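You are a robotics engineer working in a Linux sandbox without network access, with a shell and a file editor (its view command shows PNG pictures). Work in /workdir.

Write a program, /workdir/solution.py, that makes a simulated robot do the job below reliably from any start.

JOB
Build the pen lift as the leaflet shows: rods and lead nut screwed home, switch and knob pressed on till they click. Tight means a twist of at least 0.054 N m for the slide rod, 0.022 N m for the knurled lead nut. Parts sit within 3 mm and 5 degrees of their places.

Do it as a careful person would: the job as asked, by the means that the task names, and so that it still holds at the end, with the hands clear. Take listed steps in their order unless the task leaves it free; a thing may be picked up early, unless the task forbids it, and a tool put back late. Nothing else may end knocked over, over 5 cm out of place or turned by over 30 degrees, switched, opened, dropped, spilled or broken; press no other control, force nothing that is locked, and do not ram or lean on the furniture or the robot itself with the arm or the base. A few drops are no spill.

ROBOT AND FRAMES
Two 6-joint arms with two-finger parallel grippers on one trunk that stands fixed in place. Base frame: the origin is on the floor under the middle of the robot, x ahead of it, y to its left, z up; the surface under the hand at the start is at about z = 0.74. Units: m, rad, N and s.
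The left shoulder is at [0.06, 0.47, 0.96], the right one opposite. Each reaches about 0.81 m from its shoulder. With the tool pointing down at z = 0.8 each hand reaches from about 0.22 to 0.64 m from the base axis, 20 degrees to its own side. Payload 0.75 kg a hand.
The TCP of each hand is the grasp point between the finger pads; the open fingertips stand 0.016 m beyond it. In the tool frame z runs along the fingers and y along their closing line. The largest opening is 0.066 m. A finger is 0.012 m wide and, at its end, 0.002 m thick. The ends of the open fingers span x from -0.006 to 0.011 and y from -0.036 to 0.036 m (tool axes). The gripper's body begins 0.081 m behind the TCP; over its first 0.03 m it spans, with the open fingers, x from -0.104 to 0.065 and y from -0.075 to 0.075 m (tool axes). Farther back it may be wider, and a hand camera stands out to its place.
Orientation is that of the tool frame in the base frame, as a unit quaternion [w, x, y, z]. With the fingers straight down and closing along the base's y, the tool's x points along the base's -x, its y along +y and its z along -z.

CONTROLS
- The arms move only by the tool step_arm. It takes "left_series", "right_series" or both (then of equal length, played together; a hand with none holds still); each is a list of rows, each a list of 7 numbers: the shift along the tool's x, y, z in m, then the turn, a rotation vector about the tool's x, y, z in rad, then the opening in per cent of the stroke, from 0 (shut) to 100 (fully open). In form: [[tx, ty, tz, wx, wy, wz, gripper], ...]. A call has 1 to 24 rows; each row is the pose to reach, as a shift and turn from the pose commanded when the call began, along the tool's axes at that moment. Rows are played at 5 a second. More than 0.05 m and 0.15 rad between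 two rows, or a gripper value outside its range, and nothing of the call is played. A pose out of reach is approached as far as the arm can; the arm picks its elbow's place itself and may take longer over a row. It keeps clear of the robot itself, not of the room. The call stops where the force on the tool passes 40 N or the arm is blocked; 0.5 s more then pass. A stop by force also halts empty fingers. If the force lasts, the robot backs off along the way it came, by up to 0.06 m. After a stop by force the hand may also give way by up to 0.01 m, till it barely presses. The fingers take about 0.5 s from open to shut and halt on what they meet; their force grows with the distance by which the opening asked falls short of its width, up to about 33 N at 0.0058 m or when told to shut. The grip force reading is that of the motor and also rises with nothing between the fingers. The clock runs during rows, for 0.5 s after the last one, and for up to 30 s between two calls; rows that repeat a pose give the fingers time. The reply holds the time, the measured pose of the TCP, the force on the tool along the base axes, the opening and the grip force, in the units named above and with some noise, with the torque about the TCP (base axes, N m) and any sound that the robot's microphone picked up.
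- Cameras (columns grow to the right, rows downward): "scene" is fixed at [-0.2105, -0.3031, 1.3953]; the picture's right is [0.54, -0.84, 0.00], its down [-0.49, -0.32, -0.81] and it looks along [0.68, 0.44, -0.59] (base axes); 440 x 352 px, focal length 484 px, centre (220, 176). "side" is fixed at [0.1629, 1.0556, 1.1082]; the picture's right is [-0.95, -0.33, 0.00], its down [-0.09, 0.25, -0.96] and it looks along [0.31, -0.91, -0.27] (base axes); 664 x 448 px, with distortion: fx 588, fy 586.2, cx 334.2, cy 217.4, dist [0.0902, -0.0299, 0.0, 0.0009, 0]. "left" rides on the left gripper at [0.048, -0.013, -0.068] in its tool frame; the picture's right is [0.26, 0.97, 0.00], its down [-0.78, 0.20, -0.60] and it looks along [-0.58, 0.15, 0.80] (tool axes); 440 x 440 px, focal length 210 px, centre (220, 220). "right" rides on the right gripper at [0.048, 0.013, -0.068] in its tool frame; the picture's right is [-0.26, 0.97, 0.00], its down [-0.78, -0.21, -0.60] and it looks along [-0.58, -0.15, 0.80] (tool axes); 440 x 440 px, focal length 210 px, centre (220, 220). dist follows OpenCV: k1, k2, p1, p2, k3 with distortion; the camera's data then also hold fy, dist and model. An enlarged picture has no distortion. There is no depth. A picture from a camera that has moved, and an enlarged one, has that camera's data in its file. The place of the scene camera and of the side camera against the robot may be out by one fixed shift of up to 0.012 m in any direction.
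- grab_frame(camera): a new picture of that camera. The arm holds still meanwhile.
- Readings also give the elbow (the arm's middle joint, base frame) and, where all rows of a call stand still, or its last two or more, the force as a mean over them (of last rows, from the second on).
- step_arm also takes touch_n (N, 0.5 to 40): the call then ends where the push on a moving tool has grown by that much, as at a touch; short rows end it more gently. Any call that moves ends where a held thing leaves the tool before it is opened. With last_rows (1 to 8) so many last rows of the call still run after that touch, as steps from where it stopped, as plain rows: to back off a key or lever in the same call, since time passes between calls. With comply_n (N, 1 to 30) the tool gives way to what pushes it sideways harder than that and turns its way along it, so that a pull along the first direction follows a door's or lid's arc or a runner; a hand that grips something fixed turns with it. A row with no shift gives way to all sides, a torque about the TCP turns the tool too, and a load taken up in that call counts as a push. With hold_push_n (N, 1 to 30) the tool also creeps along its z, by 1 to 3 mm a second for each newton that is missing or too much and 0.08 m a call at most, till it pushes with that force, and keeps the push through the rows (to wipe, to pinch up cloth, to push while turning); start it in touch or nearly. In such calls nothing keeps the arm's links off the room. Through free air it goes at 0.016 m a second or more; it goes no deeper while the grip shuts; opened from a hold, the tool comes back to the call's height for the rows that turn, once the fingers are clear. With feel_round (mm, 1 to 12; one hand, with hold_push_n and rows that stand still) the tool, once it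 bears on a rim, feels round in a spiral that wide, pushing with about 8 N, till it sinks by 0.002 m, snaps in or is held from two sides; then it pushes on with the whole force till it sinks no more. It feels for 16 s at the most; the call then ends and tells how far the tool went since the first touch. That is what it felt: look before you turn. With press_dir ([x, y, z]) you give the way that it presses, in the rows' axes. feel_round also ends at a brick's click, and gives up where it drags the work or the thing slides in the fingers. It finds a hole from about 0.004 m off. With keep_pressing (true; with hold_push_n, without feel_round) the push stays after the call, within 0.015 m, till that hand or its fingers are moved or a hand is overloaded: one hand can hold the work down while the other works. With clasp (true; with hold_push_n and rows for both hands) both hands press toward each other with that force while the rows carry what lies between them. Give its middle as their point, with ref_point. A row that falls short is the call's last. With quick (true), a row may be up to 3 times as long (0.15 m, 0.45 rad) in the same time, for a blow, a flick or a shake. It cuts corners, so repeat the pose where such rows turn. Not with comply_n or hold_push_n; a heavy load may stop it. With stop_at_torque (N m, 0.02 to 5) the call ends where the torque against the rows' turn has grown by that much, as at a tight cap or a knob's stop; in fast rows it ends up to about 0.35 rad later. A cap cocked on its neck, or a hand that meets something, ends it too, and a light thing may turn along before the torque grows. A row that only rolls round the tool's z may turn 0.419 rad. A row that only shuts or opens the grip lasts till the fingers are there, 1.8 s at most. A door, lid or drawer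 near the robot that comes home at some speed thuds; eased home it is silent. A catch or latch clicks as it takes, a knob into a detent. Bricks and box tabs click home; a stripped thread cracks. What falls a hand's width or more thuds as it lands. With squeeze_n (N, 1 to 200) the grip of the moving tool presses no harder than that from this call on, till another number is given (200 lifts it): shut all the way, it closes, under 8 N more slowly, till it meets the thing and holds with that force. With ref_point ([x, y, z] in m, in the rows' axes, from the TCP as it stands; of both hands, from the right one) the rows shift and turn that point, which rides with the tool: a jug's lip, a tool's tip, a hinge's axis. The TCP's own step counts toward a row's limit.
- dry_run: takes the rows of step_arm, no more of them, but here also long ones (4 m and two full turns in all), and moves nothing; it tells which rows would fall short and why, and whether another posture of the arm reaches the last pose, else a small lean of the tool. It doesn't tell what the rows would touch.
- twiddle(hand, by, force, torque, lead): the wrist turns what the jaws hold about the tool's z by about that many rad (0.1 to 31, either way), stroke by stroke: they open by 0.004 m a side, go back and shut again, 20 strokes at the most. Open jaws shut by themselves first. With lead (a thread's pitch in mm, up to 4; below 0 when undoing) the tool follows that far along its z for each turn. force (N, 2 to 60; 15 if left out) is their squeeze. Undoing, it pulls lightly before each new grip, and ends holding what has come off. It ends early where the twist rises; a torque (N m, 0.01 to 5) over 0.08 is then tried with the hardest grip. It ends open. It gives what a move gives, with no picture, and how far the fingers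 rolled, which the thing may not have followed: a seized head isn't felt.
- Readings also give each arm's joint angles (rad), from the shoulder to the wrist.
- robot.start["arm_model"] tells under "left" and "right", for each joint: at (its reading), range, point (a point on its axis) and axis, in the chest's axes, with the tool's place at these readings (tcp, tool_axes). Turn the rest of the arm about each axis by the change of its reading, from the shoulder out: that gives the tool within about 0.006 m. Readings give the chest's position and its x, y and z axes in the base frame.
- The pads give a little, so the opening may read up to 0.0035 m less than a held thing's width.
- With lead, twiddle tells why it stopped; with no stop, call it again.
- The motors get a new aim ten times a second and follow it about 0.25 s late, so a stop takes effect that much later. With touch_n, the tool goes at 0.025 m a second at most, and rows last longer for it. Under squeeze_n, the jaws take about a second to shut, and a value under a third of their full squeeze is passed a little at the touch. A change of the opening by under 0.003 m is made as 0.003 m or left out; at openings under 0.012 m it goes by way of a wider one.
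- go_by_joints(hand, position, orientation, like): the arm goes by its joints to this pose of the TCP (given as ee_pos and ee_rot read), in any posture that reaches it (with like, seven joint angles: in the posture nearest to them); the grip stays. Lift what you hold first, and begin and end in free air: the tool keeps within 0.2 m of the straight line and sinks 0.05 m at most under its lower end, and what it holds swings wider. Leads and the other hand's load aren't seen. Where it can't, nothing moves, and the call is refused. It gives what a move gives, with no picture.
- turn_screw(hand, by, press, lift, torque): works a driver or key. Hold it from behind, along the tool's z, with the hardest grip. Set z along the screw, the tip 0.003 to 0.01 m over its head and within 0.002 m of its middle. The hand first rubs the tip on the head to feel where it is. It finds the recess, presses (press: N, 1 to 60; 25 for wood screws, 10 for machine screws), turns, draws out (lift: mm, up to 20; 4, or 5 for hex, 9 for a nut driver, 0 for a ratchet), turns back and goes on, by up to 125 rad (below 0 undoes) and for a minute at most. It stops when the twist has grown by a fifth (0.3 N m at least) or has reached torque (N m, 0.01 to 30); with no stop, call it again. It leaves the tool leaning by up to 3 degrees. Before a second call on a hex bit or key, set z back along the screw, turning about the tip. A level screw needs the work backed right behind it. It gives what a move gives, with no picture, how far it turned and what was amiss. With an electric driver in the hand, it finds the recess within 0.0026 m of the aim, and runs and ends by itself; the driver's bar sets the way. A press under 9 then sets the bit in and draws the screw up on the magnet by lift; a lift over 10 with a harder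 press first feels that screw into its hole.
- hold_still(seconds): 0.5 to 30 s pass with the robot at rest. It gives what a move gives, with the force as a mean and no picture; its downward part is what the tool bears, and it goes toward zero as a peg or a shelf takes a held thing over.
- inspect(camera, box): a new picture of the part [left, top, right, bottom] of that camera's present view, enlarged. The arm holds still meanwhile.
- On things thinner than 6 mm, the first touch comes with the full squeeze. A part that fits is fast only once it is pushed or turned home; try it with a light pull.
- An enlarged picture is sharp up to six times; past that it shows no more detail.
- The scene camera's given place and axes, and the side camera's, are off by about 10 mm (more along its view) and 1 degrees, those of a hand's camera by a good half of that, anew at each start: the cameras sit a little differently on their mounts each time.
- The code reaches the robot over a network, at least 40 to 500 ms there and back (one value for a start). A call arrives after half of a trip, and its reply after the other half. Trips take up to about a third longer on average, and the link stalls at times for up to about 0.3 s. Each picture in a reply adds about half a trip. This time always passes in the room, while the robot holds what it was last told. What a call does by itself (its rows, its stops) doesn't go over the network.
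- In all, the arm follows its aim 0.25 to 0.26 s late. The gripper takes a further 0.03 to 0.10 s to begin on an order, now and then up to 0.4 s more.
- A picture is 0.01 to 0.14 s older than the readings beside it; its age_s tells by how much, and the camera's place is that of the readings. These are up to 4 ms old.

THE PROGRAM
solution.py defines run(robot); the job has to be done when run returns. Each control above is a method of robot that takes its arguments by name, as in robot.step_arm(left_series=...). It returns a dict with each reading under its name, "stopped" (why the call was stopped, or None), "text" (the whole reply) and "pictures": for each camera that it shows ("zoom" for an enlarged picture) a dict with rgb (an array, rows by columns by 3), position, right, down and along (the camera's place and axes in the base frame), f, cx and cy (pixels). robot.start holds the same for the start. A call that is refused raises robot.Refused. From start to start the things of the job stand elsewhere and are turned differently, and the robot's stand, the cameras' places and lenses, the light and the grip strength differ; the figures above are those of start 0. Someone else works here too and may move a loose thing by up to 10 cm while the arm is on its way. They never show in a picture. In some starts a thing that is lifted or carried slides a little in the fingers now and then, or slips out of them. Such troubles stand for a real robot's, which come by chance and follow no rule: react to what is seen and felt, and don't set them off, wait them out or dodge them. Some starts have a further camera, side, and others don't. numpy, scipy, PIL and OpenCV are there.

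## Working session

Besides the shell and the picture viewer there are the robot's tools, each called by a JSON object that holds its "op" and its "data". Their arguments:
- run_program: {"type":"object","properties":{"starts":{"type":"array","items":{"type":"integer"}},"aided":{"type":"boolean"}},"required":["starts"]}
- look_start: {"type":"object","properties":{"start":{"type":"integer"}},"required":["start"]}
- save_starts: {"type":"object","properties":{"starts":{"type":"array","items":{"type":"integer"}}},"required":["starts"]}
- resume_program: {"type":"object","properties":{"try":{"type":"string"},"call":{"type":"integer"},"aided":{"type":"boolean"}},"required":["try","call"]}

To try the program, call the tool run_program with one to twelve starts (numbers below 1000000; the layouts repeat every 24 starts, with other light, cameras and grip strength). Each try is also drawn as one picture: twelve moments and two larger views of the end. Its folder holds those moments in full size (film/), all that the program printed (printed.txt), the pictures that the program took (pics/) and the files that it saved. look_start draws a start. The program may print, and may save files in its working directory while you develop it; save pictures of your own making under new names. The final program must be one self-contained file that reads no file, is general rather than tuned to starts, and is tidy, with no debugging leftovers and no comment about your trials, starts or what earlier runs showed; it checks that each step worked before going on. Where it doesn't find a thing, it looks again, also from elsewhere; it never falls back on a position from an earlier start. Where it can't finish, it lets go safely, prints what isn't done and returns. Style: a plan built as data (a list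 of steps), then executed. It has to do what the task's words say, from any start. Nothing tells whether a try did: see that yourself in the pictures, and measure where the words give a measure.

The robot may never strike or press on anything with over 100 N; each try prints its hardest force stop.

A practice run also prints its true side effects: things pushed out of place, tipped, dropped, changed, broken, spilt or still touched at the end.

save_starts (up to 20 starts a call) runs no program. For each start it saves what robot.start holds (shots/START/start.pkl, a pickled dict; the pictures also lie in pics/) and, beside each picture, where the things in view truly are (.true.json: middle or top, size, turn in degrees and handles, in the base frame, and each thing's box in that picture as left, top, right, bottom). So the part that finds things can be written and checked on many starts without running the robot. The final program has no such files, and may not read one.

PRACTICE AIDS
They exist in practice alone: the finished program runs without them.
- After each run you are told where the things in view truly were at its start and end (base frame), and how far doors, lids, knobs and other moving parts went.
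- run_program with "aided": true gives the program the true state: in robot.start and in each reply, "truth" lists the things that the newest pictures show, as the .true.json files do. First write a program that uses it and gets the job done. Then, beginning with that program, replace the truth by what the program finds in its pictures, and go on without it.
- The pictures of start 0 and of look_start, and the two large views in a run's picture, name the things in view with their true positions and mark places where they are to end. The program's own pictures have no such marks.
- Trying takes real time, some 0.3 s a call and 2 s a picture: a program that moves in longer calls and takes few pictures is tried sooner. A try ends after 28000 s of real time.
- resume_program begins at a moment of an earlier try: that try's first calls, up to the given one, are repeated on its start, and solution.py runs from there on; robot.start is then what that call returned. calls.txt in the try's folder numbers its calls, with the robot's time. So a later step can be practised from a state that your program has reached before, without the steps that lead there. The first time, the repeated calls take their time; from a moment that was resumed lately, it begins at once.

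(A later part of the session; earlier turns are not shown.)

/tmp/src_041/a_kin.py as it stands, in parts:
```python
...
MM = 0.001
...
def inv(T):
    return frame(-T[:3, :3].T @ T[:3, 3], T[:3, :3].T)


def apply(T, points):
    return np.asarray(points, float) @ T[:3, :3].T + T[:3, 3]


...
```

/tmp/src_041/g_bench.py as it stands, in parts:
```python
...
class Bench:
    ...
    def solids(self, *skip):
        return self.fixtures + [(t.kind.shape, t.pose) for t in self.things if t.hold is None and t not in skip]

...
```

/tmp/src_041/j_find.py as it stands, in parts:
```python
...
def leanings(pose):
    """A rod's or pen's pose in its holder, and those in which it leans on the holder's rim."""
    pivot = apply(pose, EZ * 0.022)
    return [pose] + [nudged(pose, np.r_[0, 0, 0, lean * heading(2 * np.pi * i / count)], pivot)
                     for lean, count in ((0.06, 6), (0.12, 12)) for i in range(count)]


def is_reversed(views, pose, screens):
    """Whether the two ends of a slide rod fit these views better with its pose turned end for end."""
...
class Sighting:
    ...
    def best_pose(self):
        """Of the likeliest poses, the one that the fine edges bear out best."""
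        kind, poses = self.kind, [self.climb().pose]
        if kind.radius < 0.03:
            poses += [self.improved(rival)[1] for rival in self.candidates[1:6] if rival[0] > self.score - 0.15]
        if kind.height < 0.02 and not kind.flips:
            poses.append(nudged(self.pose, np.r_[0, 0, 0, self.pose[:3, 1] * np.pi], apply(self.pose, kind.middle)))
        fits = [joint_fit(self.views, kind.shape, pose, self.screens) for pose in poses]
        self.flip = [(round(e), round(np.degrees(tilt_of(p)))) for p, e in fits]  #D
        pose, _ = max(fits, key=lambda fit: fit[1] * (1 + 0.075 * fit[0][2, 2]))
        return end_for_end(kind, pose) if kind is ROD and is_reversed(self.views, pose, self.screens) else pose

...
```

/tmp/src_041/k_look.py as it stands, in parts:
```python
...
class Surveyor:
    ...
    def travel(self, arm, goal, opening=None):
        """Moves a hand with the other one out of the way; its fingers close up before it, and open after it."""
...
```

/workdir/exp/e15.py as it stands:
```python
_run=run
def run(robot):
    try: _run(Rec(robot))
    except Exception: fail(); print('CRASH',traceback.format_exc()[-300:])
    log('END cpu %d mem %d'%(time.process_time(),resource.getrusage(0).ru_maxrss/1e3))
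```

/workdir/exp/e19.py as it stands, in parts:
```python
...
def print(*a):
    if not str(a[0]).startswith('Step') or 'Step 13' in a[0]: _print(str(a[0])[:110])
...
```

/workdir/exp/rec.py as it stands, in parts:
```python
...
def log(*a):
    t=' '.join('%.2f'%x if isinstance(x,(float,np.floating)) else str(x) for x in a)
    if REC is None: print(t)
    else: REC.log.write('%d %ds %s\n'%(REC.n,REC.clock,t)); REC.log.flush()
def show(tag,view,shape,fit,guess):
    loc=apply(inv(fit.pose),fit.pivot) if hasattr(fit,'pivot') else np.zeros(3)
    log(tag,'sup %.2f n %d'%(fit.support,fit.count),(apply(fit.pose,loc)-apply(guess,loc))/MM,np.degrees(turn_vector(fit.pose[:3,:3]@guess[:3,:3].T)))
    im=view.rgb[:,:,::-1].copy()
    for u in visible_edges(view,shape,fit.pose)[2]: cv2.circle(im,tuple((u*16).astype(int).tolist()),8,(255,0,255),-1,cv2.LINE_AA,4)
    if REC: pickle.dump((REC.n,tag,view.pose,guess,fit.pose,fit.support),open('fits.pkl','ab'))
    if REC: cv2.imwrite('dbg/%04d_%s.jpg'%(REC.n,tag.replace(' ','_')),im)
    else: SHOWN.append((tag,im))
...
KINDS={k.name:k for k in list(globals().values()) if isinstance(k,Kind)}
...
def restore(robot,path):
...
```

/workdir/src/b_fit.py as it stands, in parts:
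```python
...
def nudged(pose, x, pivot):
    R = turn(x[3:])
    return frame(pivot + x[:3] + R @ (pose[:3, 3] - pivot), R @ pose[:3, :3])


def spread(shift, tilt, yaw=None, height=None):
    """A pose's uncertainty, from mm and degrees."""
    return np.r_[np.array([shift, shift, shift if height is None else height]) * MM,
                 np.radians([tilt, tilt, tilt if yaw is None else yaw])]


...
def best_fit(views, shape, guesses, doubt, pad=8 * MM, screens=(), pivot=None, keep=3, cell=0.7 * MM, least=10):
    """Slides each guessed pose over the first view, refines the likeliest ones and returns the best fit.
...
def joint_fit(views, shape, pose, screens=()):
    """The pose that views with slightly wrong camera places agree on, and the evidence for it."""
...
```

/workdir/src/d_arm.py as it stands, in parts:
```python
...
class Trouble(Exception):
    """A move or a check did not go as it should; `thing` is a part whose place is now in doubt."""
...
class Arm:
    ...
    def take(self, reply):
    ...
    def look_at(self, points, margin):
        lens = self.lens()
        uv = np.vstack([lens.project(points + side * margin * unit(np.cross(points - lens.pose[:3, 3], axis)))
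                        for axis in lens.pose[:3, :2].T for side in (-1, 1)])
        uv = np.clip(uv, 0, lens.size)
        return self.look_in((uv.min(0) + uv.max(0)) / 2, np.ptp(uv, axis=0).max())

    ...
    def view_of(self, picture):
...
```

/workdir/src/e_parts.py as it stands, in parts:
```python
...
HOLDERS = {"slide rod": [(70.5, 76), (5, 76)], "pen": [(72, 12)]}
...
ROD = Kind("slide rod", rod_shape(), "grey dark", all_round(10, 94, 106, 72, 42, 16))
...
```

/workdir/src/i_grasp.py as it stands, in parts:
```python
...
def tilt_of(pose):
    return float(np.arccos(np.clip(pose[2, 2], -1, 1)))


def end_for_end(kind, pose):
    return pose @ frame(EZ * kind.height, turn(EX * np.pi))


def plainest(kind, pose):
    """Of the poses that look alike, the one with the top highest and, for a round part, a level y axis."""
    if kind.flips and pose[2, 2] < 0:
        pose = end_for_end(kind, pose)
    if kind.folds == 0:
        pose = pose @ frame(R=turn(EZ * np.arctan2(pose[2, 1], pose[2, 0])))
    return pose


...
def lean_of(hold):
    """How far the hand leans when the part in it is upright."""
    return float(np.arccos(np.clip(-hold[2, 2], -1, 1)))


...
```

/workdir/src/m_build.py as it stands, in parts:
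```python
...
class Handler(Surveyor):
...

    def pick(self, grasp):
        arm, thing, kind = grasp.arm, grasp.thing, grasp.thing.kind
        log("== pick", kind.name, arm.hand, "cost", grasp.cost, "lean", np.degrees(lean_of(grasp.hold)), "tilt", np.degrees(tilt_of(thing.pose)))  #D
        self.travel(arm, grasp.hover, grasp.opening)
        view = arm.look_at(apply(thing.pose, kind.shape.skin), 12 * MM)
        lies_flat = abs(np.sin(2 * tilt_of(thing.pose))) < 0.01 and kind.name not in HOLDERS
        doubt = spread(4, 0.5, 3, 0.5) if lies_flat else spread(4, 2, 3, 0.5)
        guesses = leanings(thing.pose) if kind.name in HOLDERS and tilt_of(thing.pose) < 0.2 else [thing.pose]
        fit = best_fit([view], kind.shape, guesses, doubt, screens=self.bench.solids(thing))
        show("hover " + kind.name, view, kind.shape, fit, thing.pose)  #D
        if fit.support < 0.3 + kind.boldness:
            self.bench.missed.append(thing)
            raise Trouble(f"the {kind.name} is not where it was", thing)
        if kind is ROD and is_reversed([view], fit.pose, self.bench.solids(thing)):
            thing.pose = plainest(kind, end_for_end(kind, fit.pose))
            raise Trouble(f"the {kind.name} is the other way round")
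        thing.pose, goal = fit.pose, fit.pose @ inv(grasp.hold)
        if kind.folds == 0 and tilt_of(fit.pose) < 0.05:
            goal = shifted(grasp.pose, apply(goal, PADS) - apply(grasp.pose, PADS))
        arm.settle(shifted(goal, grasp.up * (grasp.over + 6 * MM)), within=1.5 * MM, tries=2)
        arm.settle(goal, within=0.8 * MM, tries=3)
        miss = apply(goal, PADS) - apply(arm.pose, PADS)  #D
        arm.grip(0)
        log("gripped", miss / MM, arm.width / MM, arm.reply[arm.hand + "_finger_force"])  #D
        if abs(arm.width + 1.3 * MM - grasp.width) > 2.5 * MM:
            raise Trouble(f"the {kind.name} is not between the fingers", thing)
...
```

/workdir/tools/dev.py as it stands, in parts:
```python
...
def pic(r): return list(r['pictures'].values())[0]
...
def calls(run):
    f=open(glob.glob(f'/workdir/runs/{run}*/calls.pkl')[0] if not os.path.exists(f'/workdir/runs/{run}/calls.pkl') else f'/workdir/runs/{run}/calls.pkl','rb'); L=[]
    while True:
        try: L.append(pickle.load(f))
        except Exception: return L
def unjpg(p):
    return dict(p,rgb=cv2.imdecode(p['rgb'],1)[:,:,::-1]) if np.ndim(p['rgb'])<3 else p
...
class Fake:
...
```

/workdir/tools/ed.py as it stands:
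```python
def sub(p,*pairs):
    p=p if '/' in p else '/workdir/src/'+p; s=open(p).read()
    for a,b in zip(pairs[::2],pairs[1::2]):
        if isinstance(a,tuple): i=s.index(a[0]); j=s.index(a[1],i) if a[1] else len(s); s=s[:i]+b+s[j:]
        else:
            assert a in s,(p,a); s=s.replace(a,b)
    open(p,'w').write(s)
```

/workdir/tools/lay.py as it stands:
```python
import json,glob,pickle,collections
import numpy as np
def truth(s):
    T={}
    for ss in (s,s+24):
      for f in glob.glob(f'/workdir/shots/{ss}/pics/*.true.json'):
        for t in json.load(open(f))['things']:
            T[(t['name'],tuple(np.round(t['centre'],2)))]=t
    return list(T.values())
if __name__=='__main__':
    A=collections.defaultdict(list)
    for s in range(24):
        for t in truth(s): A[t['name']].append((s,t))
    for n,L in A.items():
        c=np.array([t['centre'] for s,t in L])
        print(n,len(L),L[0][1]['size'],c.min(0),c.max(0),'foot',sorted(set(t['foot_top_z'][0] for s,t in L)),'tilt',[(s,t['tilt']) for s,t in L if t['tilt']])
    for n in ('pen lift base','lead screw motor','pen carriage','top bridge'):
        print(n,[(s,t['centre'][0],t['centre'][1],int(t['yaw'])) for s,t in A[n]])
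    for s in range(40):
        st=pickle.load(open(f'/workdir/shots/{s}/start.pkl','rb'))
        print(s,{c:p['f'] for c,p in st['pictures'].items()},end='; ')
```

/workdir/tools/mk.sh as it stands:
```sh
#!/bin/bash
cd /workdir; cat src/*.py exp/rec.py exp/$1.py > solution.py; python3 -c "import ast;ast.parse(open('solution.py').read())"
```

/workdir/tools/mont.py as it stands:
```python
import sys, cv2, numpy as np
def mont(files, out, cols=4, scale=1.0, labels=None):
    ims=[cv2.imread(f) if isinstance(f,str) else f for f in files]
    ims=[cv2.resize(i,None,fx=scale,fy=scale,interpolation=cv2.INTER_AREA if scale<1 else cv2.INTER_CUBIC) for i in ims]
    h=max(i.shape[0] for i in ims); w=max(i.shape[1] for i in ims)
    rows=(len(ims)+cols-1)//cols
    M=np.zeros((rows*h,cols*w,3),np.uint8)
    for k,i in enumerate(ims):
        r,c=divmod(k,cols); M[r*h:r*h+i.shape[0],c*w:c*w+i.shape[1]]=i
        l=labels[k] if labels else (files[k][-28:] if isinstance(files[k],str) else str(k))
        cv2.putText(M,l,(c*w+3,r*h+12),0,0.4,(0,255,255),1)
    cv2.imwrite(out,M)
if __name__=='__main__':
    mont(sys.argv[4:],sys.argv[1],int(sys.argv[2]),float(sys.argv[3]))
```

View /workdir/view/m.png

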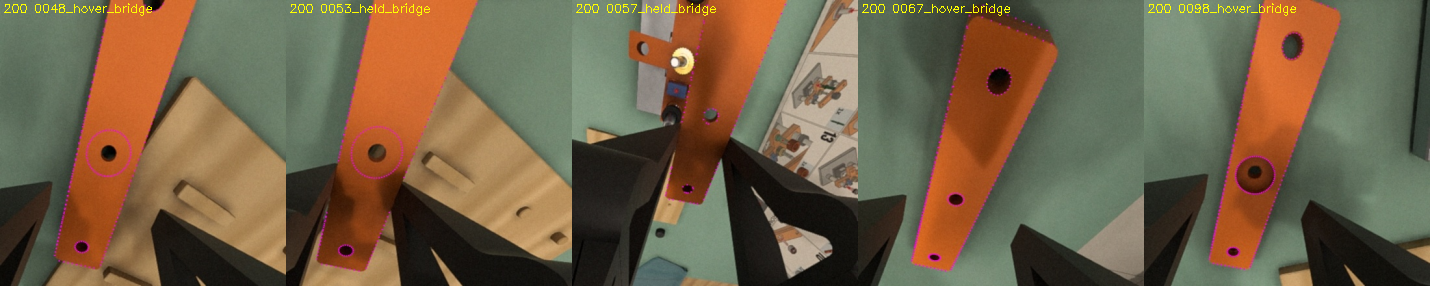

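```bash
cd /workdir && cat > /tmp/t4.py <<'E'
exec(open('/workdir/tools/dev.py').read())
import collections
Fake.Refused=KeyError
def fits(run):
    f=open(f'/workdir/runs/{run}/fits.pkl','rb'); L=[]
    while True:
        try: L.append(pickle.load(f))
        except Exception: return L
D=collections.defaultdict(list)
runs=[os.path.basename(r) for r in sorted(glob.glob('runs/03[56]_*')+glob.glob('runs/04[0156]_*'))]
for run in runs[int(sys.argv[1])::2]:
    st=run if not run.startswith('046') else '045_start200'
    B=restore(Fake(None),f'/workdir/runs/{st}/state_0.pkl'); L=calls(run); A={a.hand:a for a in B.arms}
    for n,tag,vp,guess,pose,sup in fits(run):
        K=KINDS.get(tag[6:])
        if not tag.startswith('hover') or not (K.height<0.02 and not K.flips) or sup<0.25: continue
        a=A[L[n][2]['camera']]; a.take([r for m,_,_,r in L[:n] if m=='step_arm'][-1]); v=a.view_of(unjpg(pic(L[n][3]))); v.pose=vp
        d=spread(4,2,3,.5); f0=best_fit([v],K.shape,[pose],d)
        f1=best_fit([v],K.shape,[nudged(pose,np.r_[0,0,0,pose[:3,1]*np.pi],apply(pose,K.middle))],d)
        D[K.name].append((round(f1.support-f0.support,2),run[:4]+run[9:]+':%d'%n))
for k,v in D.items(): v.sort(); print(k,len(v),'median',v[len(v)//2][0],v[-4:])
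E
python3 /tmp/t4.py 0 & python3 /tmp/t4.py 1; wait
```

```text
carriage 20 median -0.19 [(-0.16, '036_140:444'), (-0.16, '041_195:381'), (-0.16, '045_205:363'), (-0.15, '041_199:413')]
lead nut 36 median -0.09 [(-0.02, '041_189:616'), (-0.02, '041_197:633'), (-0.01, '045_207:445'), (0.0, '041_191:480')]
switch 33 median -0.04 [(0.01, '045_203:618'), (0.02, '041_193:620'), (0.03, '036_140:727'), (0.04, '035_138:653')]
bridge 29 median -0.05 [(-0.03, '041_193:718'), (-0.03, '041_193:733'), (-0.03, '045_203:769'), (-0.01, '045_207:687')]
knob 36 median -0.17 [(-0.11, '035_130:805'), (-0.1, '045_211:825'), (-0.09, '045_211:840'), (-0.08, '045_209:852')]
carriage 24 median -0.18 [(-0.14, '035_133:406'), (0.02, '045_200:447'), (0.03, '045_200:431'), (0.21, '036_152:531')]
lead nut 40 median -0.08 [(-0.0, '035_137:544'), (0.01, '036_141:622'), (0.01, '040_188:503'), (0.02, '041_192:519')]
switch 35 median -0.06 [(0.04, '041_192:628'), (0.04, '045_210:591'), (0.05, '045_206:643'), (0.06, '045_202:640')]
bridge 33 median -0.05 [(-0.03, '045_202:724'), (-0.03, '045_206:792'), (-0.01, '046_200:83'), (0.16, '046_200:48')]
knob 35 median -0.16 [(-0.1, '041_190:880'), (-0.08, '036_141:1093'), (-0.07, '036_156:834'), (-0.05, '045_210:785')]
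```

```bash
cd /workdir && cat > /tmp/p.py <<'E'
import sys; sys.path.insert(0,'/workdir/tools')
from ed import sub
sub('src/i_grasp.py',
'''def plainest(kind, pose):''','''def overturned(kind, pose):
    """The poses, if any, in which a part has nearly the same outline but its other face up."""
    half_turn = np.r_[0, 0, 0, pose[:3, 1] * np.pi]
    return [nudged(pose, half_turn, apply(pose, kind.middle))] if kind.height < 0.02 and not kind.flips else []


def plainest(kind, pose):''')
sub('src/j_find.py',
('''        if kind.height < 0.02 and not kind.flips:''','''        self.flip = '''),
'''        fits = [joint_fit(self.views, kind.shape, pose, self.screens) for pose in poses + overturned(kind, self.pose)]
''')
sub('src/m_build.py',
('''    def pick(self, grasp):''','''        if kind.folds == 0 and tilt_of(fit.pose) < 0.05:'''),
'''    def locate(self, arm, thing):
        """Measures a loose part's pose from just above it."""
        kind, screens = thing.kind, self.bench.solids(thing)
        view = arm.look_at(apply(thing.pose, kind.shape.skin), 12 * MM)
        lies_flat = abs(np.sin(2 * tilt_of(thing.pose))) < 0.01 and kind.name not in HOLDERS
        doubt = spread(4, 0.5, 3, 0.5) if lies_flat else spread(4, 2, 3, 0.5)
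        guesses = leanings(thing.pose) if kind.name in HOLDERS and tilt_of(thing.pose) < 0.2 else [thing.pose]
        fit = best_fit([view], kind.shape, guesses, doubt, screens=screens)
        show("hover " + kind.name, view, kind.shape, fit, thing.pose)  #D
        if fit.support < 0.3 + kind.boldness:
            self.bench.missed.append(thing)
            raise Trouble(f"the {kind.name} is not where it was", thing)
        others = [pose for pose in overturned(kind, fit.pose)
                  if best_fit([view], kind.shape, [pose], doubt, screens=screens).support > fit.support + 0.1]
        if kind is ROD and is_reversed([view], fit.pose, screens):
            others = [end_for_end(kind, fit.pose)]
        if others:
            thing.pose = plainest(kind, others[0])
            raise Trouble(f"the {kind.name} is the other way round")
        thing.pose = fit.pose

    def pick(self, grasp):
        arm, thing, kind = grasp.arm, grasp.thing, grasp.thing.kind
        log("== pick", kind.name, arm.hand, "cost", grasp.cost, "lean", np.degrees(lean_of(grasp.hold)), "tilt", np.degrees(tilt_of(thing.pose)))  #D
        self.travel(arm, grasp.hover, grasp.opening)
        self.locate(arm, thing)
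        goal = thing.pose @ inv(grasp.hold)
''',
'''        if kind.folds == 0 and tilt_of(fit.pose) < 0.05:''','''        if kind.folds == 0 and tilt_of(thing.pose) < 0.05:''')
E
python3 /tmp/p.py; tools/final.sh; W=130 tools/lg.sh 047 0 90 | head -24; W=130 tools/lg.sh 045_start207 684 740
```

```text
unused ['press', 'release', 'run', 'screw', 'snap']
release {'step'}
28 found bridge 1.16;
33 found bridge 1.14;
33 drag out bridge ('left', array([0.2, -0.3, -0.9]), array([-33.8, 9.1, 0]))
40   attempt  fit_part  choose | Trouble: there was no room to take the bridge
54 found bridge 1.29;
59 found bridge 1.30;
59 == pick bridge left cost 3.98 lean 20.00 tilt 0.00
62 hover bridge sup 0.90 n 268 [-0.2 0.3 1.1] [0.6 1.9 0]
65 gripped [0.2 -0.3 -0.2] 27.40 32.90
67 held bridge sup 0.82 n 243 [-3.5 0.1 -1.8] [-1.2 0.8 0.4]
70 held bridge sup 0.79 n 240 [0 0 0] [0 0 0]
71 whole sup 0.72 n 810 [-0.9 0.3 0.9] [0 0 0.3]
72 mouth bridge sup 0.55 n 58 [0.2 0.1 0] [0 0 0]
74 over entry [0.2 0 -1]
76 entered 33.00 [-0.2 0.7 -7.3]
78 entered 10.00 [-0.2 0.4 -5.8]
79 down [-0.2 0.3 0.1]
84 front sup 0.59 n 1211 [-0.6 0.5 0.3] [0 0 0]
85 placed bridge sup 0.90 n 257 [0.3 -0.3 -0.1] [-0.1 -0.7 0.2]
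85 == pick red bearing right cost 0.67 lean 10.00 tilt 0.00
88 hover red bearing sup 0.74 n 177 [1.1 2.1 1.4] [0 -0.1 0]
684 placed bumper sup 0.74 n 114 [0.7 0 0] [0 -0.7 0.1]
684 SAVED 12 at call 684 cpu 116 mem 328
684 == pick bridge left cost 2.04 lean 0.03 tilt 23.81
687 hover bridge sup 0.33 n 216 [-11 6 -0.6] [2 0.1 -2]
693 back off [0.6 -0.7 -1.3] [-0.9 0.6 -1.8]
695 came in [-1.4 0.7 -1.5]
696 gripped [-1.4 0.7 -1.5] 0.00 25.90
696   attempt  fit_part  pick | Trouble: the bridge is not between the fingers
729 found bridge 1.21;
736 found bridge 1.27;
736 == pick bridge left cost 0.81 lean 20.00 tilt 0.00
740 hover bridge sup 0.91 n 218 [-1.2 0.9 1.4] [-0.4 -0.2 -0.1]
```

```bash
cd /workdir && rm -rf /tmp/src_048 && cp -r src /tmp/src_048 && cat > exp/e19.py <<'E'
_print=print; _said=[]
def print(*a):
    if (not str(a[0]).startswith('Step') or 'Step 13' in a[0]) and _said[-3:]!=[a[0]]*3: _print(str(a[0])[:110])
    _said.append(a[0])
E
cat exp/e15.py >> exp/e19.py; tools/mk.sh e19
```

```text
(no output)
```

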